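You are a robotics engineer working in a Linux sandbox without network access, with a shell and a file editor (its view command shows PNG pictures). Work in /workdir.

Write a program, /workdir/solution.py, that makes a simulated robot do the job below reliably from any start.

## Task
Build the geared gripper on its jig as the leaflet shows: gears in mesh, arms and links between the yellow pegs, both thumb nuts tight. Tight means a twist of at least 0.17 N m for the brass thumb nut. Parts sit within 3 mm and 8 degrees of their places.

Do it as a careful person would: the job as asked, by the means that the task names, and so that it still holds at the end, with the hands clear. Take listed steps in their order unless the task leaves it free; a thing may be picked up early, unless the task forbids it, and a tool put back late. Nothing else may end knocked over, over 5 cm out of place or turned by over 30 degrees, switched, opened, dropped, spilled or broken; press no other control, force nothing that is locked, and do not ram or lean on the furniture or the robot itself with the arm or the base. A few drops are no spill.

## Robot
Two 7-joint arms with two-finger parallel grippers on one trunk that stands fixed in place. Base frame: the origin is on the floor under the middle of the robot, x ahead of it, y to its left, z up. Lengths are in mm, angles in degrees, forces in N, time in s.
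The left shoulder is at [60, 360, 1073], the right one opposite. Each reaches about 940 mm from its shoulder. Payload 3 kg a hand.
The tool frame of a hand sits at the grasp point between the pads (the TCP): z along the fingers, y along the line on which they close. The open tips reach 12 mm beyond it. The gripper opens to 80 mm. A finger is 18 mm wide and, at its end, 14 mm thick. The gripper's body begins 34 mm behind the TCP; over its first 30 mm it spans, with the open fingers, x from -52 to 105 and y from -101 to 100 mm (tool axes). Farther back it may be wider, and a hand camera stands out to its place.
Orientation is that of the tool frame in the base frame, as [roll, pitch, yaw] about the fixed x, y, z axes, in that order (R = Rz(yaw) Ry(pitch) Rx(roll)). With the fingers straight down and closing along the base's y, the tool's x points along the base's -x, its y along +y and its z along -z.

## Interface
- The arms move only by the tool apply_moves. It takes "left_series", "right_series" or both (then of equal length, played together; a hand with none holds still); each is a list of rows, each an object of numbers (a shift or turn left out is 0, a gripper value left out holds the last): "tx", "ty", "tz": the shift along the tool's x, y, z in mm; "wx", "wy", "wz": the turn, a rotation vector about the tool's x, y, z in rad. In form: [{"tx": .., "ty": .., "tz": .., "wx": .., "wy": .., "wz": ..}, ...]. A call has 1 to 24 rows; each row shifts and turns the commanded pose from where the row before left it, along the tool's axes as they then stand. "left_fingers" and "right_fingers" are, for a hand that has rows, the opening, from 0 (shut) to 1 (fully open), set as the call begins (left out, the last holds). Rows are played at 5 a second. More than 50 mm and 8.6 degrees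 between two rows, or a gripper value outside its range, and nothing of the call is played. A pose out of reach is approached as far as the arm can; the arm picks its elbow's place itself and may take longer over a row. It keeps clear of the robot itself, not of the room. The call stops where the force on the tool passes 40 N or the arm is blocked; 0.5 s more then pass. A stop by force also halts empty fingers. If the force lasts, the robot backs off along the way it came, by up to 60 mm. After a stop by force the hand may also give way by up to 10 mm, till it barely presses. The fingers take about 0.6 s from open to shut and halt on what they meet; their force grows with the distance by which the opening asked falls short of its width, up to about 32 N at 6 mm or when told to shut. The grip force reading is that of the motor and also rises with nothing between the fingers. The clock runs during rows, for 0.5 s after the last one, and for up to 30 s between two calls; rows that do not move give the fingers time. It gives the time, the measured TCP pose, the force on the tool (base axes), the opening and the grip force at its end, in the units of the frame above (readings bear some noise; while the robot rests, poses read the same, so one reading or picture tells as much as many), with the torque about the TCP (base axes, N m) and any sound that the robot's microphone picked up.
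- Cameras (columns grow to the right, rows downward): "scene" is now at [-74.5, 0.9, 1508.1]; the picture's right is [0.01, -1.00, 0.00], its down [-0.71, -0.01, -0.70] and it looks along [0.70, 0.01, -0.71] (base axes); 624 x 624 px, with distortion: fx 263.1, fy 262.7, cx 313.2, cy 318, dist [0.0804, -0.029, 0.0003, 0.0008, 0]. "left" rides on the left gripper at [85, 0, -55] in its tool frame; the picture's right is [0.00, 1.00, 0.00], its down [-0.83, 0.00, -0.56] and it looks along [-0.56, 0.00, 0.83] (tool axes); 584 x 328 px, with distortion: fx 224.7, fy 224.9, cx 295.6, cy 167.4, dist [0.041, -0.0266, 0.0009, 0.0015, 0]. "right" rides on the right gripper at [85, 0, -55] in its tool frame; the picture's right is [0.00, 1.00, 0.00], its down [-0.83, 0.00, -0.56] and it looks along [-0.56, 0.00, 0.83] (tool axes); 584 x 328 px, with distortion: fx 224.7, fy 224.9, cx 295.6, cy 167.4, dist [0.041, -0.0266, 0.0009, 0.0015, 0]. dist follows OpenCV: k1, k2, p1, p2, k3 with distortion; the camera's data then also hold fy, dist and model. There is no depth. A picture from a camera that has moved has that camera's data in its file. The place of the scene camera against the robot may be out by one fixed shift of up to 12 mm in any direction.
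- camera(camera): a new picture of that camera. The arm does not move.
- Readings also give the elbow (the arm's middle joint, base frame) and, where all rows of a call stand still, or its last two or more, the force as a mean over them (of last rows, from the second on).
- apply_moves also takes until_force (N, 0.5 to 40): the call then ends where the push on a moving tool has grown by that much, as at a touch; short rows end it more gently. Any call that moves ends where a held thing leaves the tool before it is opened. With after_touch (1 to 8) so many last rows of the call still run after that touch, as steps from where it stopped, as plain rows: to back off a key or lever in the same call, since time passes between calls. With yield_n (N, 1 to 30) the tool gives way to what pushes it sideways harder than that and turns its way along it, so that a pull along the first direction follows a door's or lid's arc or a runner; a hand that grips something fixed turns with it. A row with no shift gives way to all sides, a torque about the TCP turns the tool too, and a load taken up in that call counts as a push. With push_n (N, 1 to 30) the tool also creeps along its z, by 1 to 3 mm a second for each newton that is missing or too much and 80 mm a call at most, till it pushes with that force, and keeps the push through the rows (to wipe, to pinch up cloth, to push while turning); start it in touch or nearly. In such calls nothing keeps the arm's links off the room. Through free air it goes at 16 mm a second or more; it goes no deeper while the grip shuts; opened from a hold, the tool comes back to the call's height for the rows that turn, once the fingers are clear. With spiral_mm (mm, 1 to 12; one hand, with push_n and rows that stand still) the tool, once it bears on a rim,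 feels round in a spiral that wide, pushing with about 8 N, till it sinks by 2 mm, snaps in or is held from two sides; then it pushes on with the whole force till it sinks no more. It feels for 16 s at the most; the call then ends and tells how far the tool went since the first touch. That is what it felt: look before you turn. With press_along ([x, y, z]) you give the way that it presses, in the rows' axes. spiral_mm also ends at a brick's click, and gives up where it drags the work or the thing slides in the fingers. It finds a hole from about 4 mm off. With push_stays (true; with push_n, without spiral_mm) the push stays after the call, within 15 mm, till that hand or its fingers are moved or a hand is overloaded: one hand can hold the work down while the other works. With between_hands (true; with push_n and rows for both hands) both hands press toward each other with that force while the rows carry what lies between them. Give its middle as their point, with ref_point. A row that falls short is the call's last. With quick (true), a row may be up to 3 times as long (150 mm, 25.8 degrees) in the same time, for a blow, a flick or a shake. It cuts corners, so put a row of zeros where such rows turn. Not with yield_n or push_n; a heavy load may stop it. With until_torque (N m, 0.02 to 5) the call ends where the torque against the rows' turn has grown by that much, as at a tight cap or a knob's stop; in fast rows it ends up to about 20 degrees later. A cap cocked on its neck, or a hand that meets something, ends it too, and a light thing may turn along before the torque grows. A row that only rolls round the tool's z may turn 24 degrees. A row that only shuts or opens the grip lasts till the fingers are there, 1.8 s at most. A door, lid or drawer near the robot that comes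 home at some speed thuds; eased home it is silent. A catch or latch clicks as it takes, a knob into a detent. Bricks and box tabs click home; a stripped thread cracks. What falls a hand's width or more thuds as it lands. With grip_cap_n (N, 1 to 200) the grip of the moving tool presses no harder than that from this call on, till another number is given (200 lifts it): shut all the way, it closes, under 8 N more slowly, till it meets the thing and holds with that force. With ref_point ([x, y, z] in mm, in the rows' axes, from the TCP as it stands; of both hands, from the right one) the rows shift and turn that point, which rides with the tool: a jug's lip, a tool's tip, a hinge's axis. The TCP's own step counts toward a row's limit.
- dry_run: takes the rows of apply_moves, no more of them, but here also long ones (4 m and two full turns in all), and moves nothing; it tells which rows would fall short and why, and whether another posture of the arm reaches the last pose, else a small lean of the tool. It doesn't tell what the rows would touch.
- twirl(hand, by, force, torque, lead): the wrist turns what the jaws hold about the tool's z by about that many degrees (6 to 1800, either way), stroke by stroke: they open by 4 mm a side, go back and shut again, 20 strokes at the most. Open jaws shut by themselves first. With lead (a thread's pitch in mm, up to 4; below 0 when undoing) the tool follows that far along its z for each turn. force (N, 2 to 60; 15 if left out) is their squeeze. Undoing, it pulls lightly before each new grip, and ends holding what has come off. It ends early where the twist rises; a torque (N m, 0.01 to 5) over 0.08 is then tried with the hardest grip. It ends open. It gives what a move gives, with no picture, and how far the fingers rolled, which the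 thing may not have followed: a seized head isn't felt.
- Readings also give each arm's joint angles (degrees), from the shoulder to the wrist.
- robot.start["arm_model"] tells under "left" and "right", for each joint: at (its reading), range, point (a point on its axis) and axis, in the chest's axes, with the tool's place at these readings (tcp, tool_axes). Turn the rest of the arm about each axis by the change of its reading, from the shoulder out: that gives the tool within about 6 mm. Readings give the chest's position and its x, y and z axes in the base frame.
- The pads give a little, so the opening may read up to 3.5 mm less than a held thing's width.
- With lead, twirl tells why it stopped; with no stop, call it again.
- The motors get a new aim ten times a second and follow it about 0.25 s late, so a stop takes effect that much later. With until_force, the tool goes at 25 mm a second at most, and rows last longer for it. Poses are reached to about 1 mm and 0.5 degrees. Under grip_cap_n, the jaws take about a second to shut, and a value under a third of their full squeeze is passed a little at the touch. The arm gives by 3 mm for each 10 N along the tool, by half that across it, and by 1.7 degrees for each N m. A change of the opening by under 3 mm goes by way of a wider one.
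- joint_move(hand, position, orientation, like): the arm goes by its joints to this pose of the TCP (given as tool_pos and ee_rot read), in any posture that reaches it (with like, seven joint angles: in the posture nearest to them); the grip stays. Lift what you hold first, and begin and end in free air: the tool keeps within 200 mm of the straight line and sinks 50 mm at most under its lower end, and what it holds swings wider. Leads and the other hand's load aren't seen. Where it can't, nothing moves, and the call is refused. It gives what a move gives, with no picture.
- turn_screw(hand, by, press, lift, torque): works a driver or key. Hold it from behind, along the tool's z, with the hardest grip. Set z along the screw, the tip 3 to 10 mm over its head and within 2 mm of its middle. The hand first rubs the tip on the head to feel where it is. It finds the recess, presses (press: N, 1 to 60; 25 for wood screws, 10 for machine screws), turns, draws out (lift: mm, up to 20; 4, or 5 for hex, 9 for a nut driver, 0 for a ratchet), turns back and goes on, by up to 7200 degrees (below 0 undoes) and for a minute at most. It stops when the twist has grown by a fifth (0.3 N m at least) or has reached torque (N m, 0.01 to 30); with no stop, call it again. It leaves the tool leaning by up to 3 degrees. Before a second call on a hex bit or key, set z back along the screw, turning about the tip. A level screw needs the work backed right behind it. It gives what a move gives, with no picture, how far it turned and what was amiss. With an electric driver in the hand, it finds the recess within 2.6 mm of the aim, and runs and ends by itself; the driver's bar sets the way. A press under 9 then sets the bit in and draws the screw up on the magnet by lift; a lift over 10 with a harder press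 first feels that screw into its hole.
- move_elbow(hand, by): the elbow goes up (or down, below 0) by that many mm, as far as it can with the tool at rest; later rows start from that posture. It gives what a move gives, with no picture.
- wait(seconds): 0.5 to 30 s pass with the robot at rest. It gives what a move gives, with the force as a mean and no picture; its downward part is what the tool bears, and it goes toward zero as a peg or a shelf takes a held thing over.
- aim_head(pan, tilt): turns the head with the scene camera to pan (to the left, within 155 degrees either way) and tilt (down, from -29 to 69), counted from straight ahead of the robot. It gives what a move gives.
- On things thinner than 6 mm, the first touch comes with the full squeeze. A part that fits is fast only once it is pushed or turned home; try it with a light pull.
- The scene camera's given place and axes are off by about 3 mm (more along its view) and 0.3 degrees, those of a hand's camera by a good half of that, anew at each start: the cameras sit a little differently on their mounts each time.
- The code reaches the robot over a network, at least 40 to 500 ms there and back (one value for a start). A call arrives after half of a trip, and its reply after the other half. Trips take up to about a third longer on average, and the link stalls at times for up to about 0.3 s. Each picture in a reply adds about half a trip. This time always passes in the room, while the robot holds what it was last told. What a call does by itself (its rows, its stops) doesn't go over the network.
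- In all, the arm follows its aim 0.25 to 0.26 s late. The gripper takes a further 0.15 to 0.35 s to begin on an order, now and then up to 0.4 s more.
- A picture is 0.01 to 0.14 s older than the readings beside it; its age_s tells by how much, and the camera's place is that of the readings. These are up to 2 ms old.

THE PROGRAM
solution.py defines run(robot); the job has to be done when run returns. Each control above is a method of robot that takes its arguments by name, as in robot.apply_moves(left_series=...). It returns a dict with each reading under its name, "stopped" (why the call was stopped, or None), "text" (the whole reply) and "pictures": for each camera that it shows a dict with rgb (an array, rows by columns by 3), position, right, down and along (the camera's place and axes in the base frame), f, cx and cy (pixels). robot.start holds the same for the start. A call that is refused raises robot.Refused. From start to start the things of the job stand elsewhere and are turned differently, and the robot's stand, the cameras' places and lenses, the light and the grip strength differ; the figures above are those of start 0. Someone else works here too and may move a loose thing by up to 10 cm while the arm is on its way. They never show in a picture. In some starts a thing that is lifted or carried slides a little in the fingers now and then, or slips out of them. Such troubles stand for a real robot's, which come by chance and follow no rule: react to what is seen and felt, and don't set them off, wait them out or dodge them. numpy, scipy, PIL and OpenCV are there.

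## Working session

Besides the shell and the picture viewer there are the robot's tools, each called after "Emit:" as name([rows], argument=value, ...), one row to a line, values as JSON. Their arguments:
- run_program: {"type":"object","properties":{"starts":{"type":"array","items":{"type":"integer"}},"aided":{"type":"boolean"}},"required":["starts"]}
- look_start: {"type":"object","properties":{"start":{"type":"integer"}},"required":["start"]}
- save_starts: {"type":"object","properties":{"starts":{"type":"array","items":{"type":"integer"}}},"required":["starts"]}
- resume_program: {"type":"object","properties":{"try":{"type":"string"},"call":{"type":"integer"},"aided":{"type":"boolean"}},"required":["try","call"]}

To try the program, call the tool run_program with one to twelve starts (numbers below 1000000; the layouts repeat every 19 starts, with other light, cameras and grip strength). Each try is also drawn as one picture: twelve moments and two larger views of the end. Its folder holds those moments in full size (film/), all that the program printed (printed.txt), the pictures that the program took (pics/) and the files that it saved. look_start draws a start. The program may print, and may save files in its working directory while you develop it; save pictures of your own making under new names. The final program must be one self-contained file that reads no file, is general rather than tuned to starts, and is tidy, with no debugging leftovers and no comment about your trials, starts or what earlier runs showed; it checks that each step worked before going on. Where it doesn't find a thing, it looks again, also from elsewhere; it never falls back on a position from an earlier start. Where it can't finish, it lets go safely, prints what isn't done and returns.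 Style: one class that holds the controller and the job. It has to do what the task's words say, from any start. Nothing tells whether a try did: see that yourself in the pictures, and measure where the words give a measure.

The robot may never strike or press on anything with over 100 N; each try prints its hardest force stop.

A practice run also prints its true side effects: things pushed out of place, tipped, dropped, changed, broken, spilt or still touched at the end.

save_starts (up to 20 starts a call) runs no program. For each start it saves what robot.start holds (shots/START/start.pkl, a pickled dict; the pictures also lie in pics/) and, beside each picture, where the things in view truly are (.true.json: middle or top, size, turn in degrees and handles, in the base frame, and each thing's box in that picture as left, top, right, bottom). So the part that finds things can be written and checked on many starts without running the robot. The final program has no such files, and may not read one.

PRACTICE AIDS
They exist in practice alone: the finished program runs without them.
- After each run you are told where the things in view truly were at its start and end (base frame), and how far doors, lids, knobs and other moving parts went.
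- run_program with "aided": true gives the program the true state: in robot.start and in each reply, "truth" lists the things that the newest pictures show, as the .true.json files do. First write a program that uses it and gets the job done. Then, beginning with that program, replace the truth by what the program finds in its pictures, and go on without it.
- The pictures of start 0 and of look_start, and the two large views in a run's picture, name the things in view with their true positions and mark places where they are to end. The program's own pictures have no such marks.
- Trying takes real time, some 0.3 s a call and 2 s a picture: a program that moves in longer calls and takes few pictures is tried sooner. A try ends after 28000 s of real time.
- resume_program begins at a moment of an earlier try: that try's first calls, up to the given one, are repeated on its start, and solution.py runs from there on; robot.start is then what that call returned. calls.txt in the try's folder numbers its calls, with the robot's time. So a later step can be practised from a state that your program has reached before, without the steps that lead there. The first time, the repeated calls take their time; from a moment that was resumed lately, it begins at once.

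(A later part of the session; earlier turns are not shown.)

```bash
cd /workdir; ls; ls dev; wc -l src/*.py; cat src/a_shapes.py
```

```text
dev
lay.py
pics
runs
shots
solution.py
src
src_017
start0
b1.py
ba1.py
ba1_11.npy
ba1_6.npy
ba2.py
ba3.py
ba4.py
ba5.py
base.py
brief.sh
cal.pkl
calR.npy
col.py
crop.py
d1.py
d2.py
d3.py
d4.py
det.pkl
e1.py
geo.py
j1.py
load.py
m1.py
main.py
mk.sh
p1.py
pl.py
pl2.py
s1.py
sc.sh
sc1.py
sc2.py
show.py
st.py
sub.py
t1.py
t2.py
v1.py
v2.py
v3.py
v4.py
v5.py
v6.py
z_debug.py
  213 src/a_shapes.py
  375 src/b_vision.py
  288 src/c_space.py
  708 src/d_job.py
 1584 total
"""Builds the geared gripper on its jig.

Lengths are in mm and angles in degrees; a pose is a 4x4 matrix.  A hand's pose has its
origin at the TCP, x away from the hand camera, y along the closing line and z up the fingers.
"""
from functools import lru_cache
from itertools import groupby, product
from types import SimpleNamespace as Record

import cv2
import numpy as np
from numpy.linalg import inv, norm
from scipy import ndimage
from scipy.spatial import KDTree
from scipy.spatial.transform import Rotation

# ---------------------------------------------------------------- geometry


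def frame(x=0.0, y=0.0, z=0.0, yaw=0.0, pitch=0.0, roll=0.0):
    pose = np.eye(4)
    pose[:3, :3] = Rotation.from_euler("xyz", [roll, pitch, yaw], degrees=True).as_matrix()
    pose[:3, 3] = x, y, z
    return pose


def moved(pose, points):
    return np.asarray(points, float) @ pose[:3, :3].T + pose[:3, 3]


def raised(pose, by):
    return frame(z=by) @ pose


def heading(pose):
    return np.degrees(np.arctan2(pose[1, 0], pose[0, 0]))


def lean(pose):
    return np.degrees(np.arccos(np.clip(pose[2, 2], -1, 1)))


def wrap(angle, period=360.0):
    return (angle + period / 2) % period - period / 2


def near(pose, other, distance, angle):
    turn = np.degrees(np.arccos(np.clip((np.sum(pose[:3, :3] * other[:3, :3]) - 1) / 2, -1, 1)))
    return norm(pose[:3, 3] - other[:3, 3]) < distance and turn < angle


def between(start, end, share):
    step = inv(start) @ end
    step[:3, :3] = Rotation.from_rotvec(share * Rotation.from_matrix(step[:3, :3]).as_rotvec()).as_matrix()
    step[:3, 3] *= share
    return start @ step


def polar(radius, angle):
    angle = np.radians(angle)
    return np.stack([radius * np.cos(angle), radius * np.sin(angle)], -1)


def at_height(points, z):
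    return np.concatenate([points, np.zeros(points.shape[:-1] + (1,)) + np.asarray(z)[..., None]], -1)


def solve(errors, values, spread, tolerance):
    """Robust least squares; spread tells how far from zero each value is likely to be."""
    for _ in range(2):
        rest = errors(values)
        slopes = np.stack([(errors(values + nudge) - rest) / 0.01 for nudge in 0.01 * np.eye(len(values))], 1)
        step, prior = np.zeros(len(values)), np.asarray(spread, float) ** -2
        for _ in range(6):
            weighted = slopes.T / (1 + ((rest + slopes @ step) / tolerance) ** 2)
            step = -np.linalg.solve(weighted @ slopes + np.diag(prior), weighted @ rest + prior * values)
        values = values + step
    return values


# ---------------------------------------------------------------- shapes: each is a list of prisms


def disc(x, y, radius, corners=24):
    return polar(radius, np.arange(corners) * 360 / corners) + (x, y)


def box(x0, x1, y0, y1):
    (x0, x1), (y0, y1) = sorted((x0, x1)), sorted((y0, y1))
    return np.array([(x0, y0), (x1, y0), (x1, y1), (x0, y1)], float)


def hull(*outlines):
    return cv2.convexHull(np.vstack(outlines).astype(np.float32))[:, 0].astype(float)


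def bar(start, end, radius):
    return hull(disc(*start, radius), disc(*end, radius))


def cog(flank, angles):
    """Outline of a gear; flank lists (radius, half width) of a tooth from root to tip."""
    tooth = np.array([(r, -w) for r, w in flank] + list(flank[::-1]))
    return np.vstack([moved(frame(yaw=a), at_height(tooth, 0))[:, :2] for a in angles])


def prism(colour, outline, low, high, holes=()):
    """A prism, with points and outward normals spread along its outline and its holes."""
    rings = [outline] + [disc(*hole)[::-1] for hole in holes]
    points, normals, inner = [], [], []
    for number, ring in enumerate(rings):
        for a, b in zip(ring, np.roll(ring, -1, 0)):
            count = max(1, round(norm(b - a) / 2))
            points += [a + (b - a) * (k + 0.5) / count for k in range(count)]
            normals += [np.array([b[1] - a[1], a[0] - b[0], 0]) / norm(b - a)] * count
            inner += [number > 0] * count
    levels = np.linspace(low, high, int(np.ceil((high - low) / 2)) + 1)
    return Record(colour=colour, outline=outline, low=low, high=high,
                  slices=np.array([at_height(np.vstack(rings), z) for z in levels]),
                  ends=np.cumsum([0] + [len(ring) for ring in rings]),
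                  points=np.array(points), normals=np.array(normals), inner=np.array(inner))


def joined(*solids):
    """Prisms as one shape, without the edge points where one runs into another."""
    for solid in solids:
        probes = solid.points + 0.5 * solid.normals[:, :2]
        covers = [other.outline.astype(np.float32) for other in solids
                  if other is not solid and other.low < solid.high <= other.high]
        keep = [all(cv2.pointPolygonTest(cover, tuple(probe), False) < 0 for cover in covers) for probe in probes]
        solid.points, solid.normals, solid.inner = solid.points[keep], solid.normals[keep], solid.inner[keep]
    return list(solids)


def pin(x, y, low, high, radius=2.6, colour="steel"):
    return prism(colour, disc(x, y, radius, 10), low, high)


ARM, ARM_ANGLE, JAW_SPAN, JAW_SLANT = 44.6, 37.5, (33.75, -11), 18.05
GEAR_PIN, LINK_PIN, PINION_PIN = (0, 20), (33.75, 9), (-33.3, -20)
STUDS = (20.8, 0), (-32.8, 14)
PEGS = (67.8, 23.6), (56.6, 38.1), (34.0, 34.7), (22.6, 49.1)
JIG_HEIGHT, COVER_SEAT, THICKNESS = 17.8, 8.3, 8.0


def both_sides(places):
    return [(x, side * y) for x, y in places for side in (1, -1)]


def jaw_shape(side):
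    return joined(prism("green", bar((0, 0), (33.75, -11 * side), 7.6), 0, 8, [(0, 0, 3.2), (33.75, -11 * side, 3.2)]),
                  prism("green", bar((44, -15 * side), (70, -25.1 * side), 6.3), 0, 8),
                  prism("green", box(61.1, 82.9, -21.2 * side, -28.2 * side), 0, 22),
                  prism("pink", box(61.1, 82.9, -28.2 * side, -34.2 * side), 0, 22))


SHAPES = {
    "jig": [prism("grey", box(-55, 125, -65, 65), -JIG_HEIGHT, -0.1),
            prism("red", hull(*[disc(-42, y, 8) for y in (26, -26)], *[disc(34, y, 12) for y in (22, -22)]), 0, 0),
            pin(*PINION_PIN, 0, 14)]
    + [pin(x, y, 0, 18.3) for x, y in both_sides([GEAR_PIN, LINK_PIN])]
    + [pin(x, y, 0, 25.5, 3.0) for x, y in STUDS]
    + [pin(x, y, 0, 4.5, 1.6, "yellow") for x, y in both_sides(PEGS)]
    + [pin(x, y, 0, 8, 4.0, "grey") for x, y in both_sides([(110, 22)])],
    "gear arm": joined(
        prism("green", np.vstack([cog([(15.5, 2.67), (19.5, 2.37), (22.9, 1.45)], 7.5 + 30 * np.arange(1, 11)),
                                  polar(15.7, [-34, -20, 0])]), 0, 8, [(0, 0, 3.05)]),
        prism("green", bar((12, 0), (ARM, 0), 6.6), 0, 8), pin(ARM, 0, 8, 20)),
    "link": [prism("white", bar((0, 0), (ARM, 0), 6.7), 0, 8, [(0, 0, 3.0)]), pin(ARM, 0, 8, 20)],
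    "pinion": [prism("black", cog([(8.8, 2.3), (13.0, 2.3), (16.2, 1.2)], 22.5 + 45 * np.arange(8)), 0, 8),
               prism("black", disc(0, 0, 6.0, 8), 8, 26)],
    "left jaw": jaw_shape(1),
    "right jaw": jaw_shape(-1),
    "cover": [prism("pink", box(-44.8, 43.1, -29.6, 29.6), 0, 8,
                    [(x, y, 3.4) for x, y in both_sides([GEAR_PIN, LINK_PIN]) + list(STUDS)]
                    + [(*PINION_PIN, 6.85)])],
    "nut": [prism("brass", disc(0, 0, 12.5), 4.5, 15, [(0, 0, 3.0)]), pin(0, 0, 0, 4.5, 6.0, "collar")],
}
PARTS = [kind for kind in SHAPES if kind != "jig"]
SYMMETRY = {"pinion": 45, "nut": 15}
# Poses that look much like the true one from afar.
LOOKALIKES = {"link": [frame(ARM, yaw=180)], "cover": [frame(-1.7, yaw=180)], "pinion": [frame(yaw=15), frame(yaw=30)]}
# A finger in three steps from its tip: thickness, lower and upper end.
FINGER = (14, -12, 10), (20, 10, 19), (26, 19, 34)


def fingers(opening):
    return [prism("finger", box(-9, 9, side * opening / 2, side * (opening / 2 + thickness)), low, high)
            for side in (1, -1) for thickness, low, high in FINGER]


def thing(kind, pose):
    return Record(kind=kind, shape=SHAPES[kind], pose=pose, fresh=False)


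def carried(things, pose):
    """The things, moved as one body that brings the first of them to the pose."""
    return [thing(item.kind, pose @ inv(things[0].pose) @ item.pose) for item in things]


def corners(item):
    return moved(item.pose, np.vstack([solid.slices[0] for solid in item.shape]))


def middle(item):
    outline = np.vstack([solid.outline for solid in item.shape])
    return moved(item.pose, [*(outline.min(0) + outline.max(0)) / 2, THICKNESS / 2])


def footprint(kind):
    return sum(cv2.contourArea(solid.outline.astype(np.float32)) for solid in SHAPES[kind])
```

```bash
cd /workdir; cat src/b_vision.py
```

```text
# ---------------------------------------------------------------- vision

# Logarithms of red over green and of blue over green.
HUES = {"table": (-0.67, 0.22), "blue": (-0.75, 0.75), "neutral": (0.0, 0.03), "green": (-0.24, -0.62),
        "brass": (0.25, -1.0), "pink": (0.49, 0.13), "red": (0.92, 0.22)}
# Logarithm of the brightness over that of the table.
SHADES = {"black": (-9, 0.25), "dark": (-9, -0.45), "grey": (-0.35, 0.6), "white": (0.5, 9)}
# What falls off across the upper edge of a thing of this colour; across the whole outline of a black one.
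CONTRASTS = {"green": lambda r, g, b: g, "white": lambda r, g, b: g, "brass": lambda r, g, b: r,
             "pink": lambda r, g, b: 0.6 * r + 0.4 * b, "red": lambda r, g, b: r - g,
             "black": lambda *rgb: -np.ptp(rgb, axis=0)}
FLAT = 30, 30, 0, 30, 0, 0
# The share of its edges that must be found for a thing to count as seen.
SURE = {"jig": 0.5, "gear arm": 0.65, "link": 0.7, "pinion": 0.42, "left jaw": 0.6, "right jaw": 0.6,
        "cover": 0.65, "nut": 0.6}


def camera_pose(picture):
    pose = frame(*picture["position"])
    pose[:3, :3] = Rotation.from_matrix(np.transpose([picture[axis] for axis in ("right", "down", "along")])).as_matrix()
    return pose


def make_view(picture, pose, occluders=()):
    """A picture, taken by a camera at pose, with a mask for each colour."""
    rgb = picture["rgb"].astype(np.float32)
    log = np.log(cv2.GaussianBlur(rgb, (0, 0), 0.8) + 1)
    hue = np.argmin([np.hypot(log[..., 0] - log[..., 1] - red, log[..., 2] - log[..., 1] - blue)
                     for red, blue in HUES.values()], axis=0)
    masks = {name: hue == number for number, name in enumerate(HUES)}
    shade = log[..., 1] - np.median(log[..., 1][masks["table"]] if masks["table"].any() else log[..., 1])
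    masks.update({name: masks["neutral"] & (low < shade) & (shade < high) for name, (low, high) in SHADES.items()})
    masks["blackish"] = grown(masks["black"], 2)
    masks["lit table"] = masks["table"] & (np.abs(shade) < 0.55)
    return Record(rgb=rgb, pose=pose, occluders=list(occluders), masks=masks, dist=picture["dist"],
                  focal=np.array([picture["f"], picture["fy"]]), centre=np.array([picture["cx"], picture["cy"]]))


def project(view, points):
    local = (points - view.pose[:3, 3]) @ view.pose[:3, :3]
    depth = np.maximum(local[..., 2:], norm(local[..., :2], axis=-1, keepdims=True) / 20 + 1e-6)
    x, y = np.moveaxis(local[..., :2] / depth, -1, 0)
    k1, k2, p1, p2, _ = view.dist
    square = np.minimum(x * x + y * y, 3.0)
    radial = 1 + k1 * square + k2 * square ** 2
    lens = [x * radial + 2 * p1 * x * y + p2 * (square + 2 * x * x),
            y * radial + 2 * p2 * x * y + p1 * (square + 2 * y * y)]
    return np.stack(lens, -1) * view.focal + view.centre


def sample(image, pixels, outside=0.0, method=cv2.INTER_LINEAR):
    where = np.asarray(pixels, np.float32).reshape(len(pixels), -1, 2)
    values = cv2.remap(image.astype(np.float32, copy=False), where, None, method, borderValue=outside)
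    return values.reshape(pixels.shape[:-1])


def paint(things, to_pixels, size, value):
    """Draws things slice by slice from below; value(thing, prism, height) gives each slice's shade."""
    slices = []
    for item in things:
        for solid in item.shape:
            points = moved(item.pose, solid.slices)
            pixels = np.round(8 * to_pixels(points)).astype(np.int32)
            slices += [(height, item, solid, rings) for height, rings in zip(points[..., 2].max(1), pixels)]
    image = np.zeros(size, np.float32)
    for height, item, solid, rings in sorted(slices, key=lambda entry: entry[0]):
        polygons = [rings[start:end] for start, end in zip(solid.ends, solid.ends[1:])]
        cv2.fillPoly(image, polygons, float(value(item, solid, height)), shift=3)
    return image


def outline_mask(view, things):
    return paint(things, lambda points: project(view, points), view.rgb.shape[:2], lambda *_: 1) > 0


def trace(view, things, others, span):
    """Finds the edges of things within span pixels of where they are expected.

    Gives the edge points, their places and normals in the picture, and how many should have shown.
    """
    colours = list(CONTRASTS)
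    own = {id(item) for item in things}

    def label(item, solid, _):
        return (colours + ["steel", solid.colour]).index(solid.colour) + 1 + 10 * (id(item) in own)

    labels = paint(things + list(others) + view.occluders, lambda p: project(view, p), view.rgb.shape[:2], label)
    steps = np.arange(-span - 2, span + 2.1, 0.5)
    found, expected = [(np.zeros((0, 3)), np.zeros((0, 2)), np.zeros((0, 2)))], 0
    for item, solid in [(item, solid) for item in things for solid in item.shape if solid.colour in colours]:
        eye = moved(inv(item.pose), view.pose[:3, 3])
        near, far = (solid.high, solid.low) if eye[2] > solid.low else (solid.low, solid.high)
        side_shows = np.sum((eye[:2] - solid.points) * solid.normals[:, :2], 1) > 0
        local = at_height(solid.points, np.where(side_shows & (solid.colour == "black"), far, near))
        points = moved(item.pose, local)
        pixels = project(view, points)
        along = project(view, moved(item.pose, local + 0.2 * np.cross((0, 0, 1), solid.normals))) - pixels
        along /= norm(along, axis=1, keepdims=True) + 1e-9
        out = along[:, ::-1] * (1, -1)
        out *= np.sign(np.sum(out * (project(view, moved(item.pose, local + 0.2 * solid.normals)) - pixels), 1))[:, None]
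        number = colours.index(solid.colour) + 1
        inside = sample(labels, pixels - 1.5 * out, -1, cv2.INTER_NEAREST)
        beyond = sample(labels, pixels + 2.0 * out, -1, cv2.INTER_NEAREST)
        if solid.colour == "black":
            open_edge = (beyond % 10 < number)
        else:
            open_edge = (solid.inner | side_shows | (beyond % 10 != number)) & (beyond % 10 != len(colours) + 1)
        shows = (inside == number + 10) & (beyond >= 0) & open_edge
        expected += shows.sum()
        lines = pixels[:, None] + steps[:, None] * out[:, None]
        contrast = CONTRASTS[solid.colour](*cv2.split(view.rgb))
        profile = np.mean([sample(contrast, lines + k * along[:, None]) for k in (-0.7, 0, 0.7)], 0)
        fall = -2 * ndimage.gaussian_filter1d(profile, 1.4, axis=1, order=1)
        mask = view.masks[{"white": "neutral", "black": "blackish"}.get(solid.colour, solid.colour)]
        coloured = sample(mask, lines - 2.0 * out[:, None]) > 0.3
        peak = (fall >= np.roll(fall, 1, 1)) & (fall >= np.roll(fall, -1, 1)) & (np.abs(steps) <= span)
        strength = fall * (peak & coloured) / (1 + (steps / span) ** 2)
        best, rows = np.clip(strength.argmax(1), 1, len(steps) - 2), np.arange(len(pixels))
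        before, top, after = (fall[rows, best + k] for k in (-1, 0, 1))
        offset = steps[best] + 0.25 * (before - after) / np.minimum(before - 2 * top + after, -1e-6)
        good = shows & (strength[rows, best] > 2.0)
        found.append((points[good], (pixels + offset[:, None] * out)[good], out[good]))
    return (*map(np.vstack, zip(*found)), expected)


def edge_errors(view, edges, change=np.eye(4)):
    points, pixels, normals, _ = edges
    return np.sum((project(view, moved(change, points)) - pixels) * normals, 1)


def fit(views, things, others=(), freedom=FLAT, pivot=None, spans=(5, 3, 2)):
    """Moves things as one body onto their edges in the views.

    freedom tells how far they may be off about the pivot: x, y, z, yaw, pitch, roll.
    Gives the first thing's pose and the share of the expected edges that were found there.
    """
    pivot = things[0].pose if pivot is None else pivot
    free = np.flatnonzero(freedom)

    def change(values):
        return pivot @ frame(*np.eye(6)[:, free] @ values) @ inv(pivot)

    values = np.zeros(len(free))
    for span in spans:
        current = change(values)
        edges = [trace(view, carried(things, current @ things[0].pose), others, span) for view in views]

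        def errors(trial):
            step = change(trial) @ inv(current)
            return np.concatenate([edge_errors(view, found, step) for view, found in zip(views, edges)])

        values = solve(errors, values, np.array(freedom)[free], span / 5)
    expected = sum(found[3] for found in edges)
    return change(values) @ things[0].pose, np.sum(np.abs(errors(values)) < 0.8) / max(expected, 25)


def search(view, things, height, centre, radius, period=360, count=3, cell=3.0):
    """Likely poses, with scores, of the body that things make up, lying level with its middle near the centre."""
    anchor = frame(*moved(inv(things[0].pose), middle(things[0]))[:2])
    colours = list({solid.colour for item in things for solid in item.shape} & set(view.masks))
    eye, centre, reach = view.pose[:3, 3], np.array(centre[:2]), int(radius / cell)
    half = int((norm(np.ptp(corners(things[0])[:, :2], axis=0)) / 2 + 40) / cell)
    axis = cell * np.arange(-half - reach, half + reach + 1)
    ground = np.stack(np.meshgrid(centre[0] + axis, centre[1] + axis), -1)
    pixels, hidden = project(view, at_height(ground, height)), outline_mask(view, view.occluders)
    seen = [sample(np.where(hidden, 0.3, view.masks[colour]), pixels, 0.3) for colour in colours]

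    def to_cells(points):
        on_ground = eye[:2] + (points[..., :2] - eye[:2]) * (height - eye[2]) / (points[..., 2:] - eye[2])
        return 2 * ((on_ground - centre) / cell + half) + 0.5

    turns, scores = np.arange(0, period, 5.0), []
    for turn in turns:
        plan = paint(carried(things, frame(*centre, height, turn) @ inv(anchor)), to_cells, (4 * half + 2,) * 2,
                     lambda _, solid, __: (colours + [solid.colour]).index(solid.colour) + 1)
        score = 0
        for number, image in enumerate(seen, 1):
            face = plan == number
            border = grown(face, 5) & ~face & (plan <= len(colours))
            weights = 4 * (face - border * face.sum() / max(border.sum(), 1)) / np.sum(plan > 0)
            weights = cv2.resize(weights.astype(np.float32), None, fx=0.5, fy=0.5, interpolation=cv2.INTER_AREA)
            score = score + cv2.matchTemplate(image, weights, cv2.TM_CCORR)
        scores.append(score)
    scores, poses = np.array(scores), []
    for _ in range(min(count, len(turns))):
        turn, row, column = np.unravel_index(scores.argmax(), scores.shape)
        poses.append((frame(*ground[row + half, column + half], height, turns[turn]) @ inv(anchor), scores.max()))
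        scores[np.abs(wrap(turns - turns[turn], period)) < period / 10] = -1
    return poses


def ground_point(view, pixel, height):
    ray = cv2.undistortPoints(np.array([[(pixel - view.centre) / view.focal]]), np.eye(3), np.array(view.dist))
    ray = view.pose[:3, :3] @ [*ray.ravel(), 1]
    return view.pose[:3, 3] + ray * (height - view.pose[2, 3]) / min(ray[2], -0.01)


def grown(mask, pixels):
    return cv2.dilate(mask.astype(np.uint8), np.ones((2 * pixels + 1,) * 2, np.uint8)) > 0


def patches(mask):
    """The connected patches of a mask, largest first, each with its middle pixel."""
    mask = cv2.morphologyEx(mask.astype(np.uint8), cv2.MORPH_OPEN, np.ones((3, 3), np.uint8))
    _, labels, stats, middles = cv2.connectedComponentsWithStats(mask)
    return [(labels == number, middles[number]) for number in np.argsort(-stats[1:, 4])[:12] + 1
            if stats[number, 4] >= 40]


def in_sight(view, item, others=()):
    """The share of a thing that the view shows, and how much of that has the thing's colour."""
    plain = Record(**{**vars(view), "centre": view.centre + 150})
    whole = paint([item], lambda points: project(plain, points), np.add(view.rgb.shape[:2], 300), lambda *_: 1)
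    shown = paint([item, *others, *view.occluders], lambda points: project(view, points), view.rgb.shape[:2],
                  lambda owner, *_: owner is item) > 0
    colours = {solid.colour for solid in item.shape} & set(view.masks)
    coloured = np.any([view.masks[name] for name in colours | ({"grey"} if "white" in colours else set())], 0)
    return np.array([shown.sum() / max(whole.sum(), 1), coloured[shown].sum() / max(shown.sum(), 1)])


def misfit(view, item, region):
    """How much of the colour spread in a region of the picture the faces of a thing leave unexplained."""
    def face(_, solid, height):
        top = height > moved(item.pose, at_height(solid.outline, solid.high))[:, 2].max() - 0.01
        return 1 + 2 * [other.colour for other in item.shape].index(solid.colour) + top

    faces = paint([item], lambda points: project(view, points), region.shape, face)[region]
    colours = view.rgb[region]
    spread = sum(colours[faces == number].var(0).sum() * np.mean(faces == number) for number in np.unique(faces))
    return spread / colours.var(0).sum()


def on_table(view, patch, explained):
    around = grown(patch, 8) & ~grown(patch, 4) & ~explained
    return view.masks["table"][around].sum() > 0.5 * around.sum()


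def recognise(view, patch, centre, kinds, height, others):
    """The part that best explains a patch of colour, or None."""
    tries = []
    for kind in kinds:
        for pose, score in search(view, [thing(kind, frame())], height, centre, 33, SYMMETRY.get(kind, 360)):
            for other in [frame(), *LOOKALIKES.get(kind, [])] if score > 0.4 else []:
                found, quality = fit([view], [thing(kind, pose @ other)], others, spans=(7, 4, 2, 2))
                if quality > SURE[kind]:
                    tries.append(thing(kind, found))
    explained = outline_mask(view, others + view.occluders)
    region = grown(patch | outline_mask(view, tries), 2) & ~explained
    best = min(tries, key=lambda item: misfit(view, item, region), default=None)
    if best and np.all(in_sight(view, best, others) > (0.75, 0.45)):
        return best if on_table(view, outline_mask(view, [best]), explained) else None
    return None


def detect(view, kinds, height, others):
    """The parts of these kinds that lie level on the table, besides the things that are known."""
    found = []
    for colour in dict.fromkeys(SHAPES[kind][0].colour for kind in kinds):
        explained = grown(outline_mask(view, others + found + view.occluders), 2)
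        for patch, pixel in patches(view.masks[colour] & ~explained):
            centre = ground_point(view, pixel, height + THICKNESS / 2)
            distance = norm(centre - view.pose[:3, 3])
            area = patch.sum() * (distance / view.focal[0]) ** 2
            if distance < 420 and area < 20000 and on_table(view, patch, explained):
                alike = [kind for kind in kinds if SHAPES[kind][0].colour == colour and area > 0.4 * footprint(kind)]
                item = recognise(view, patch, centre, alike, height, others + found)
                found += [item] if item else []
    return found


def stray_masks(view, kind, others, ground):
    """Where a view leaves room for this part, and where it shows the part's colour on nothing that is known."""
    colours = {solid.colour for solid in SHAPES[kind]} & set(CONTRASTS)
    coloured = np.any([view.masks[{"black": "dark"}.get(colour, colour)] for colour in colours], 0)
    colours |= {"pink": {"red"}, "white": {"steel"}, "brass": {"yellow"}}.get(SHAPES[kind][0].colour, set())
    known = paint(others, lambda points: project(view, points), coloured.shape, lambda _, solid, __: solid.colour in colours)
    hidden, before_ground = outline_mask(view, view.occluders), np.zeros(coloured.shape, bool)
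    pixels = project(view, ground).astype(int)[:, ::-1]
    before_ground[tuple(pixels[np.all((pixels >= 0) & (pixels < coloured.shape), 1)].T)] = True
    return coloured | hidden, coloured & grown(before_ground, 5) & ~grown(known > 0, 2) & ~grown(hidden, 4)


def surface(kind):
    """Points on the coloured faces of a part, counted from its middle."""
    points = []
    for solid in [solid for solid in SHAPES[kind] if solid.colour in CONTRASTS]:
        grid = product(*[np.arange(low, high, 3) for low, high in zip(solid.outline.min(0), solid.outline.max(0))])
        inside = [point for point in grid if cv2.pointPolygonTest(solid.outline.astype(np.float32), point, False) > 0]
        points += [at_height(np.vstack([inside, solid.points]), z) for z in (solid.low, solid.high)]
    return np.vstack(points) - middle(thing(kind, frame()))


def evolve(views, masks, kind, lump):
    """Poses of a part's middle that fit the masks round a lump of points, best first."""
    random, gaps, wanted = np.random.default_rng(0), [], []
    points = random.permutation(surface(kind))[:200]
    for view, (allowed, fresh) in zip(views, masks):
        pixels = random.permutation(np.argwhere(fresh)[:, ::-1]).astype(np.float32)
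        wanted.append(pixels[KDTree(project(view, lump)).query(pixels)[0] < 8][:50])
        gaps.append(ndimage.distance_transform_edt(~allowed).clip(0, 8))

    def mismatch(values):
        turns = Rotation.from_euler("xyz", values[:, :2:-1], degrees=True).as_matrix()
        total = np.maximum(norm(values[:, 4:], axis=1) - 60, 0)
        for view, gap, pixels in zip(views, gaps, wanted):
            drawn = project(view, points @ turns.transpose(0, 2, 1) + values[:, None, :3]).astype(np.float32)
            squares = (np.sum(drawn ** 2, 2, keepdims=True) - 2 * drawn @ pixels.T).min(1) + np.sum(pixels ** 2, 1)
            total += sample(gap, drawn, 1).mean(1) + np.sqrt(squares.clip(0, 144)).sum(1) / max(len(pixels), 1)
        return total

    best = np.array([[*lump.mean(0), yaw, 0, 0] for yaw in range(0, 360, 10)])
    for spread in np.geomspace(1.5, 0.1, 20):
        steps = random.normal(size=(len(best), 16, 6)) * (5, 5, 4, 15, 15, 15) * (np.arange(16) > 0)[:, None]
        values = best[:, None] + spread * steps
        costs = mismatch(values.reshape(-1, 6)).reshape(len(best), -1)
        best = values[np.arange(len(best)), costs.argmin(1)]
    return [frame(*values) for values in best[np.argsort(costs.min(1))]]


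def find_stray(views, kind, others, space, ground):
    """A part that may lean, somewhere in a grid of points and seen against the ground points; or None."""
    masks, home = [stray_masks(view, kind, others, ground) for view in views], frame(*-middle(thing(kind, frame())))
    votes = [sample(0.6 * allowed + 0.4 * fresh, project(view, space)) for view, (allowed, fresh) in zip(views, masks)]
    labels = ndimage.label(np.mean(votes, 0) > 0.83)[0]
    sizes = np.bincount(labels.ravel())[1:]
    for label in [label + 1 for label in np.argsort(-sizes)[:3] if sizes[label] > 10]:
        tries = [fit(views, [thing(kind, guess @ home)], others, (5, 5, 5, 10, 10, 10), guess, (5, 3, 2, 2))
                 for guess in evolve(views, masks, kind, space[labels == label])[:12]]
        pose, quality = max(tries, key=lambda result: result[1])
        if quality > 0.85 * SURE[kind]:
            return thing(kind, pose)
    return None


def spot_jig(view):
    """The jig, found by its red plate, whose size in the picture also tells its height; or None."""
    plate = cv2.contourArea(SHAPES["jig"][1].outline.astype(np.float32))
    for patch, _ in patches(view.masks["red"])[:4]:
        rim = cv2.convexHull(cv2.findNonZero(patch.astype(np.uint8)))[:, 0].astype(float)
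        below = np.array([ground_point(view, pixel, view.pose[2, 3] - 100)[:2] for pixel in rim], np.float32)
        height = view.pose[2, 3] - 100 * np.sqrt(plate / max(cv2.contourArea(below), 1))
        if not 80 < view.pose[2, 3] - height < 500:
            continue
        centre = ground_point(view, rim.mean(0), height)
        for guess, score in search(view, [thing("jig", frame())], height, centre, 60, count=1):
            pose, quality = fit([view], [thing("jig", guess)], (), (30, 30, 30, 30, 0, 0), spans=(6, 4, 2))
            if score > 0.35 and quality > 0.7:
                return thing("jig", pose)
    return None


def adjust_camera(views, guesses, jig):
    """The correction of the camera's pose that makes views of the jig agree.

    Sets the views right, and also gives the jig's pose and the share of its edges that fit.
    """
    reported, values = [view.pose for view in views], np.zeros(9)

    def jig_pose(trial):
        return jig @ frame(*trial[6:8], 0, trial[8])

    def errors(trial):
        for view, pose in zip(views, reported):
            view.pose = pose @ frame(*trial[:6])
        return np.concatenate([edge_errors(view, found, jig_pose(trial) @ inv(guess))
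                               for view, found, guess in zip(views, edges, guesses)])

    for tolerance in (5, 0.4, 0.4):
        edges = [trace(view, [thing("jig", guess)], (), 2) for view, guess in zip(views, guesses)]
        values = solve(errors, values, (10, 10, 10, 1, 1, 1, 30, 30, 30), tolerance)
        quality = np.sum(np.abs(errors(values)) < 0.8) / sum(found[3] for found in edges)
        guesses = [jig_pose(values)] * len(views)
    return frame(*values[:6]), jig_pose(values), quality
```

```bash
cd /workdir; cat src/c_space.py
```

```text
# ---------------------------------------------------------------- room for the hands

SIDES = {"left": 1, "right": -1}
# The widest opening; how far the fingertips, and the part of the pads that grips, are beyond the TCP.
OPEN, TIP, PAD = 80.0, 12.0, 8.0
TOOL = np.diag([-1.0, 1, -1, 1])
CAMERA = frame(-85, 0, 55, yaw=90, roll=145.79)
# Boxes round the gripper's body, its camera and the wrist: x, y and z ranges in the hand's frame.
BODY = [(-20, 20, -101, 101, 34, 50), (-31, 31, -101, 101, 50, 105), (20, 52, -18, 18, 42, 80),
        (-110, -20, -22, 22, 48, 80), (-45, 45, -45, 45, 105, 170)]
# From roomy to tight: the gap between an open finger and the part, the margin round the hand, the cost.
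ROOM = (6.0, 4.0, 0), (4.0, 2.5, 1), (3.0, 1.2, 3), (2.0, 0.5, 7)
# Where a hand looks over its side of the table: ahead of the jig, aside of it, above the table, turned outward.
LOOKOUTS = (-90, 110, 170, 0), (20, 130, 170, 0), (20, 270, 170, 0), (-90, 270, 170, 0), (-40, 470, 280, -30)
CELL, UNSEEN, WALL, LEAFLET_LEAN = 4, 200.0, 1000.0, 0.3


def shoulder(hand):
    return np.array([60.0, 360.0 * SIDES[hand], 1073.0])


def bearing(hand, pose):
    x, y, _ = pose[:3, 3] - shoulder(hand)
    return np.degrees(np.arctan2(y, x))


def swing(hand, pose):
    """How far the last joint is from the middle of its range."""
    return wrap(heading(pose) - bearing(hand, pose) + 45 * SIDES[hand])


def in_reach(hand, pose):
    to_shoulder = shoulder(hand) - moved(pose, (0, 0, 207))
    along = to_shoulder @ pose[:3, 2]
    return np.hypot(along, norm(to_shoulder - along * pose[:3, 2]) - 88) < 712 and abs(swing(hand, pose)) < 152


def drawn_in(hand, pose):
    """The pose, drawn toward the shoulder until it is well within reach."""
    offset = pose[:2, 3] - shoulder(hand)[:2]
    return frame(*offset * min(0, 780 / norm(offset) - 1)) @ pose


def way(hand, start, end, pace, turn=8.0):
    """Poses from start to end, at most pace and turn apart, turning the way that the wrist can."""
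    ends = np.array([[*pose[:3, 3], swing(hand, pose) + bearing(hand, pose) - 45 * SIDES[hand],
                      *Rotation.from_matrix(pose[:3, :3]).as_euler("xyz", degrees=True)[1::-1]]
                     for pose in (start, end)])
    change = ends[1] - ends[0]
    steps = int(np.ceil(max(norm(change[:3]) / pace, norm(change[3:]) / turn, 1)))
    return [frame(*values) for values in np.linspace(*ends, steps + 1)]


def row(start, end):
    step = TOOL @ inv(start) @ end @ TOOL
    values = *step[:3, 3], *Rotation.from_matrix(step[:3, :3]).as_rotvec()
    return dict(zip(("tx", "ty", "tz", "wx", "wy", "wz"), map(float, values)))


def skin(limits, margin, below, spacing):
    """Points on the bottom and the sides of a box that is grown by the margins."""
    x0, x1, y0, y1, z0, z1 = limits
    ranges = (x0 - margin, x1 + margin), (y0 - margin, y1 + margin), (z0 - below, z1)
    grid = np.stack(np.meshgrid(*[np.linspace(a, b, int((b - a) / spacing) + 2) for a, b in ranges], indexing="ij"), -1)
    return np.vstack([face.reshape(-1, 3) for face in (grid[0], grid[-1], grid[:, 0], grid[:, -1], grid[:, :, 0])])


@lru_cache(maxsize=256)
def hand_points(width, opening, margin):
    """The skin of a hand whose fingers sweep from the opening to the width."""
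    points = [skin(limits, margin + 2, 3, 9) for limits in BODY]
    for outer, low, high in FINGER:
        side = skin((-9, 9, width / 2 + margin, opening / 2 + outer, low, high), margin, 0.7, 3 if low < 0 else 6)
        points += [side, side * (1, -1, 1)]
    return np.vstack(points).astype(np.float32)


def clearance(relief, points):
    """How far the lowest of the points is above the relief."""
    columns, rows = np.rint(points[:, :2] - relief.origin).astype(int).T
    heights = relief.heights[rows.clip(0, relief.heights.shape[0] - 1), columns.clip(0, relief.heights.shape[1] - 1)]
    return np.min(points[:, 2] - heights)


def stance(relief, hand, pose, grasp, most_lift=0.0, rooms=ROOM):
    """The cheapest way to open the hand at a pose, or up to most_lift above it; None if there is no room."""
    best = None
    for gap, margin, cost in rooms if in_reach(hand, pose) else ():
        if best is None or cost < best.cost:
            opening = min(grasp.span + 2 * gap, OPEN)
            lift = max(0.0, -clearance(relief, moved(pose, hand_points(grasp.width, opening, margin))))
            if lift <= most_lift and (best is None or cost + lift < best.cost):
                best = Record(cost=cost + lift, pose=raised(pose, lift), lift=lift, opening=opening)
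    return best


def make_chart(jig):
    """A map of how high things may stand above the table; it starts out unseen."""
    x, y, z = jig.pose[:3, 3]
    ground = np.stack(np.meshgrid(x + np.arange(-340, 340, CELL), y + np.arange(-640, 640, CELL)), -1)
    return Record(ground=ground, table=z - JIG_HEIGHT, jig=moved(jig.pose, (125, 0, 0)),
                  heights=np.full(ground.shape[:2], UNSEEN), covered=np.zeros(ground.shape[:2], bool))


def cells(chart, points):
    return (points[..., :2] - chart.ground[0, 0]) / CELL


def carve(chart, view, known):
    """Lowers the chart wherever the view looks through to the table, and notes what known things cover."""
    hidden = grown(outline_mask(view, view.occluders), 4)
    table = (~grown(~view.masks["lit table"], 1) & ~hidden).astype(np.uint8)
    _, labels, stats, _ = cv2.connectedComponentsWithStats(table)
    if not table.any() or stats[1:, 4].max() < 8000:
        return
    table = labels == stats[1:, 4].argmax() + 1
    covered = grown(outline_mask(view, known), 6) & ~hidden
    beside = grown(paint(known, lambda points: cells(chart, points), chart.heights.shape, lambda *_: 1), 4)
    chart.covered |= beside & (sample(covered, project(view, at_height(chart.ground, chart.table))) > 0.5)
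    for height in (0, 5, *range(10, int(UNSEEN), 10)):
        pixels = project(view, at_height(chart.ground, chart.table + height))
        clear = sample(table | (covered & (height >= 40)), pixels) > 0.9
        chart.heights[clear & (chart.heights > height)] = height


def make_relief(chart, things):
    """The chart at 1 mm, with the air before the table, the wall, the leaning leaflet and the known things."""
    heights, (x, y) = chart.heights.copy(), np.moveaxis(chart.ground, -1, 0)
    bare = heights == 0
    if bare.any():
        top = cv2.fillConvexPoly(np.zeros(bare.shape, np.uint8), cv2.convexHull(np.argwhere(bare)[:, ::-1].astype(np.int32)), 1)
        heights[(top > 0) & chart.covered] = 0
        fronts = np.where(bare, x, np.inf).min(1, keepdims=True)
        front = np.median(fronts[np.isfinite(fronts)])
        heights[x < np.where(fronts < front + 50, fronts, front - 60)] = 0
    blocked = np.cumsum((heights > 20) & (x > chart.jig[0] - 20), 1) > 0
    feet = np.where(bare & ~blocked, x, chart.jig[0]).max(1)
    aside = y[:, 0] - chart.jig[1]
    foot = np.percentile(feet[np.abs(aside) < 180], 70)
    heights[(heights >= UNSEEN) & (x > chart.jig[0])] = WALL
    heights = cv2.dilate(heights, np.ones((3, 3)))
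    for side in (side * aside for side in (1, -1)):
        edge = side[(feet > foot + 30) & (side > 150)].min(initial=250)
        behind = ((0 <= side) & (side < edge + CELL))[:, None] & (x >= foot - 2 * CELL)
        heights[behind] = np.maximum(x[behind] - foot + CELL, 0) / LEAFLET_LEAN
    heights = cv2.resize(heights + chart.table, None, fx=CELL, fy=CELL, interpolation=cv2.INTER_NEAREST)
    origin = chart.ground[0, 0] - (CELL - 1) / 2
    tops = paint(things, lambda points: points[..., :2] - origin, heights.shape, lambda _, __, height: height)
    return Record(origin=origin, heights=np.maximum(heights, tops))


def elbow_room(chart, relief, height):
    """A function that tells how far points are from anything higher than this, or zero if off the table."""
    low = relief.heights[::CELL, ::CELL] < chart.table + height
    room = ndimage.distance_transform_edt(low) * CELL * ~grown((chart.heights > 0) & ~chart.covered, 3)
    return lambda points: sample(room, cells(chart, points), 0, cv2.INTER_NEAREST)


def grasp_at(pose, width, cost=0.0, shift=0.0, roll=0.0, spare=0.0):
    """A hand's pose in the frame of the part that it holds.

    The open hand may stand shifted or rolled against that, and shove or tip the part as it shuts.
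    It may also stand higher by what there is to spare.
    """
    return Record(pose=pose, width=width, cost=cost, spare=spare, span=width + 2 * abs(shift) + abs(roll) / 4,
                  skew=frame(0, shift, -PAD, roll=roll) @ frame(z=PAD))


def hand_at(x, y, tips, yaw, pitch):
    return frame(x, y, tips + 6 * abs(np.sin(np.radians(pitch))), yaw, pitch) @ frame(z=TIP)


def grasps(x, y, yaws, width, cost=0.0, tips=2.5, pitches=(0, -10, 10, -20, 20)):
    """The grasps on one place of a part that are fit for mounting it; the first heading is the better one."""
    return [grasp_at(hand_at(x, y, tips, yaw, pitch), width, cost + 2 * number + abs(pitch) / 3)
            for number, yaw in enumerate(yaws) for pitch in pitches]


def jaw_grasps(side):
    slant = -JAW_SLANT * side
    return sum([grasps(*polar(along, slant), (slant, slant + 180), 15.2, cost)
                for along, cost in ((17.75, 0), (9, 2), (27, 2))], [])


GRASPS = {
    "gear arm": grasps(33, 0, [0], 13.2) + grasps(42, 0, [0], 13.2, 2),
    "link": grasps(41, 0, [0], 13.4) + grasps(44, 0, [0], 13.4, 1),
    "pinion": grasps(0, 0, [22.5], 11.1, tips=13),
    "left jaw": jaw_grasps(1),
    "right jaw": jaw_grasps(-1),
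    "cover": sum([grasps(x, 0, (0, 180), 59.2, cost) for x, cost in ((-10, 0), (5, 1), (-22, 2))], []),
    "nut": grasps(0, 0, [0], 25.0, tips=7.5, pitches=[0]),
}


def jaw_pinches(side):
    slant = -JAW_SLANT * side
    return [(*polar(along, slant), [slant], 15.2, 2.5, 4, 0) for along in (3, 18, 32)] \
        + [(72, -27.7 * side, [0], 13.0, 10, 16, 0), (72, -27.7 * side, [90], 21.8, 10, 16, 0)]


# Where a part can be pinched just to fetch it: place, headings, width, lowest and highest fingertips, cost.
BY_PIN = ARM, 0, range(0, 180, 15), 5.2, 10, 14, 6
PINCHES = {
    "gear arm": [(33, 0, [0], 13.2, 2.5, 4, 0), (42, 0, [0], 13.2, 2.5, 4, 0),
                 (0, 0, [-37.5, -7.5, 22.5], 45.0, 2.5, 4, 0), BY_PIN],
    "link": [(along, 0, [0], 13.4, 2.5, 4, 0) for along in (3, 22, 41)] + [BY_PIN],
    "pinion": [(0, 0, [7.5, 22.5, 37.5], 11.5, 11, 20, 0)],
    "left jaw": jaw_pinches(1),
    "right jaw": jaw_pinches(-1),
    "cover": [(x, 0, [0], 59.2, 2.5, 4, 0) for x in (-36, -18, 0, 18, 34)],
    "nut": [(0, 0, [0], 25.0, 2.5, 11, 0)],
}


@lru_cache(maxsize=None)
def pinches(kind):
    """All the grasps that serve to fetch a part from a tight spot, cheapest first."""
    found = []
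    for x, y, yaws, width, low, high, cost in PINCHES[kind]:
        shifts = np.array([0, -0.5, 0.5, -1, 1]) * ((OPEN - width) / 2 - 4)
        for yaw, pitch, roll, shift in product(yaws, range(-45, 46, 15), range(-15, 16, 5), shifts):
            slope = abs(np.sin(np.radians(roll)))
            lever = abs(polar(1, yaw) @ (middle(thing(kind, frame()))[:2] - (x, y)))
            price = cost + abs(pitch) / 4 + abs(roll) / 2 + abs(shift) * (0.25 + lever / 100)
            tips = low + (width / 2 + 6) * slope
            spare = high - tips - (width / 2 + abs(shift)) * slope
            for flip in (0, 180)[:1 if kind in SYMMETRY else 2] if spare >= 0 and roll * shift <= 0 else ():
                found.append(grasp_at(hand_at(x, y, tips, yaw + flip, pitch), width, price, shift, roll, spare))
    return sorted(found, key=lambda grasp: grasp.cost)


@lru_cache(maxsize=None)
def rescues(kind):
    """The grasps on a part that leans or lies on something; the fingers may reach below it."""
    found = []
    for x, y, yaws, width, low, high, cost in PINCHES[kind]:
        for yaw, flip, pitch, roll in product(yaws, (0, 180), range(-45, 46, 15), range(-30, 31, 10)):
            tips = low - 1 - width / 2 * abs(np.sin(np.radians(roll)))
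            found.append(grasp_at(hand_at(x, y, tips, yaw + flip, pitch), width,
                                  cost + abs(pitch) / 6 + abs(roll) / 3, 0, roll, high - low + 1))
    return sorted(found, key=lambda grasp: grasp.cost)


# Where a fingertip can press on a part to draw it along: place, height, how far beside the place it
# may rest, and by how much it may come down short of that and feel its way there.
PRESSES = {"gear arm": (5, 0, 8, (0, 12), [0]), "link": (20, 0, 8, (0, 6), [0]), "pinion": (0, 0, 8, [15], [0]),
           "left jaw": (34, -11, 8, (0, 6), [0]), "right jaw": (34, 11, 8, (0, 6), [0]),
           "cover": (0, 0, 8, (0, 20), [0]), "nut": (0, 0, 15, [0], (0, 3, 6, 9))}


@lru_cache(maxsize=None)
def presses(kind):
    """Poses of the wide open hand that have one fingertip on the part, cheapest first."""
    x, y, top, asides, shorts = PRESSES[kind]
    found = []
    for yaw, pitch, roll, aside, short, side in product(range(0, SYMMETRY.get(kind, 360), 7), range(-30, 31, 15),
                                                        (0, 5)[:1 + (top > 10)], asides, shorts, (1, -1)):
        tip = hand_at(x, y, top - 1, yaw, pitch) @ frame(-5 * np.sign(pitch), side * aside, -TIP)
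        pose = tip @ frame(roll=-side * roll) @ frame(0, side * (OPEN + FINGER[0][0]) / 2, TIP)
        found.append(grasp_at(pose, OPEN, (abs(pitch) + roll + aside) / 4 + short))
        found[-1].skew = inv(pose) @ frame(*polar(side * short, yaw + 90)) @ pose
    return sorted(found, key=lambda grasp: grasp.cost)


def alike(kind, pose):
    """The poses in which a part is the same as in this one."""
    return [pose @ frame(yaw=turn) for turn in range(0, 360, SYMMETRY.get(kind, 360))]


def best_stance(relief, hand, kind, pose, grasp, most_lift=0.0):
    """The cheapest stance for a grasp on a part at this pose, with the wrist not far from its middle."""
    options = [stance(relief, hand, twin @ grasp.pose @ grasp.skew, grasp, most_lift + grasp.spare)
               for twin in alike(kind, pose)]
    return min(filter(None, options), default=None,
               key=lambda option: option.cost + abs(wrap(heading(option.pose) - bearing(hand, option.pose))) / 100)


def holds(relief, kind, pose, grasps, most_lift=0.0):
    """The cheapest ways to have a hand on a part at this pose, cheapest first."""
    found = []
    for grasp, hand in product(grasps, SIDES):
        if len(found) >= 8 and grasp.cost > min(hold.cost for hold in found) + 12:
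            continue
        option = best_stance(relief, hand, kind, pose, grasp, most_lift)
        if option:
            found.append(Record(hand=hand, grasp=grasp, stance=option, cost=option.cost + grasp.cost))
    return sorted(found, key=lambda hold: hold.cost)
```

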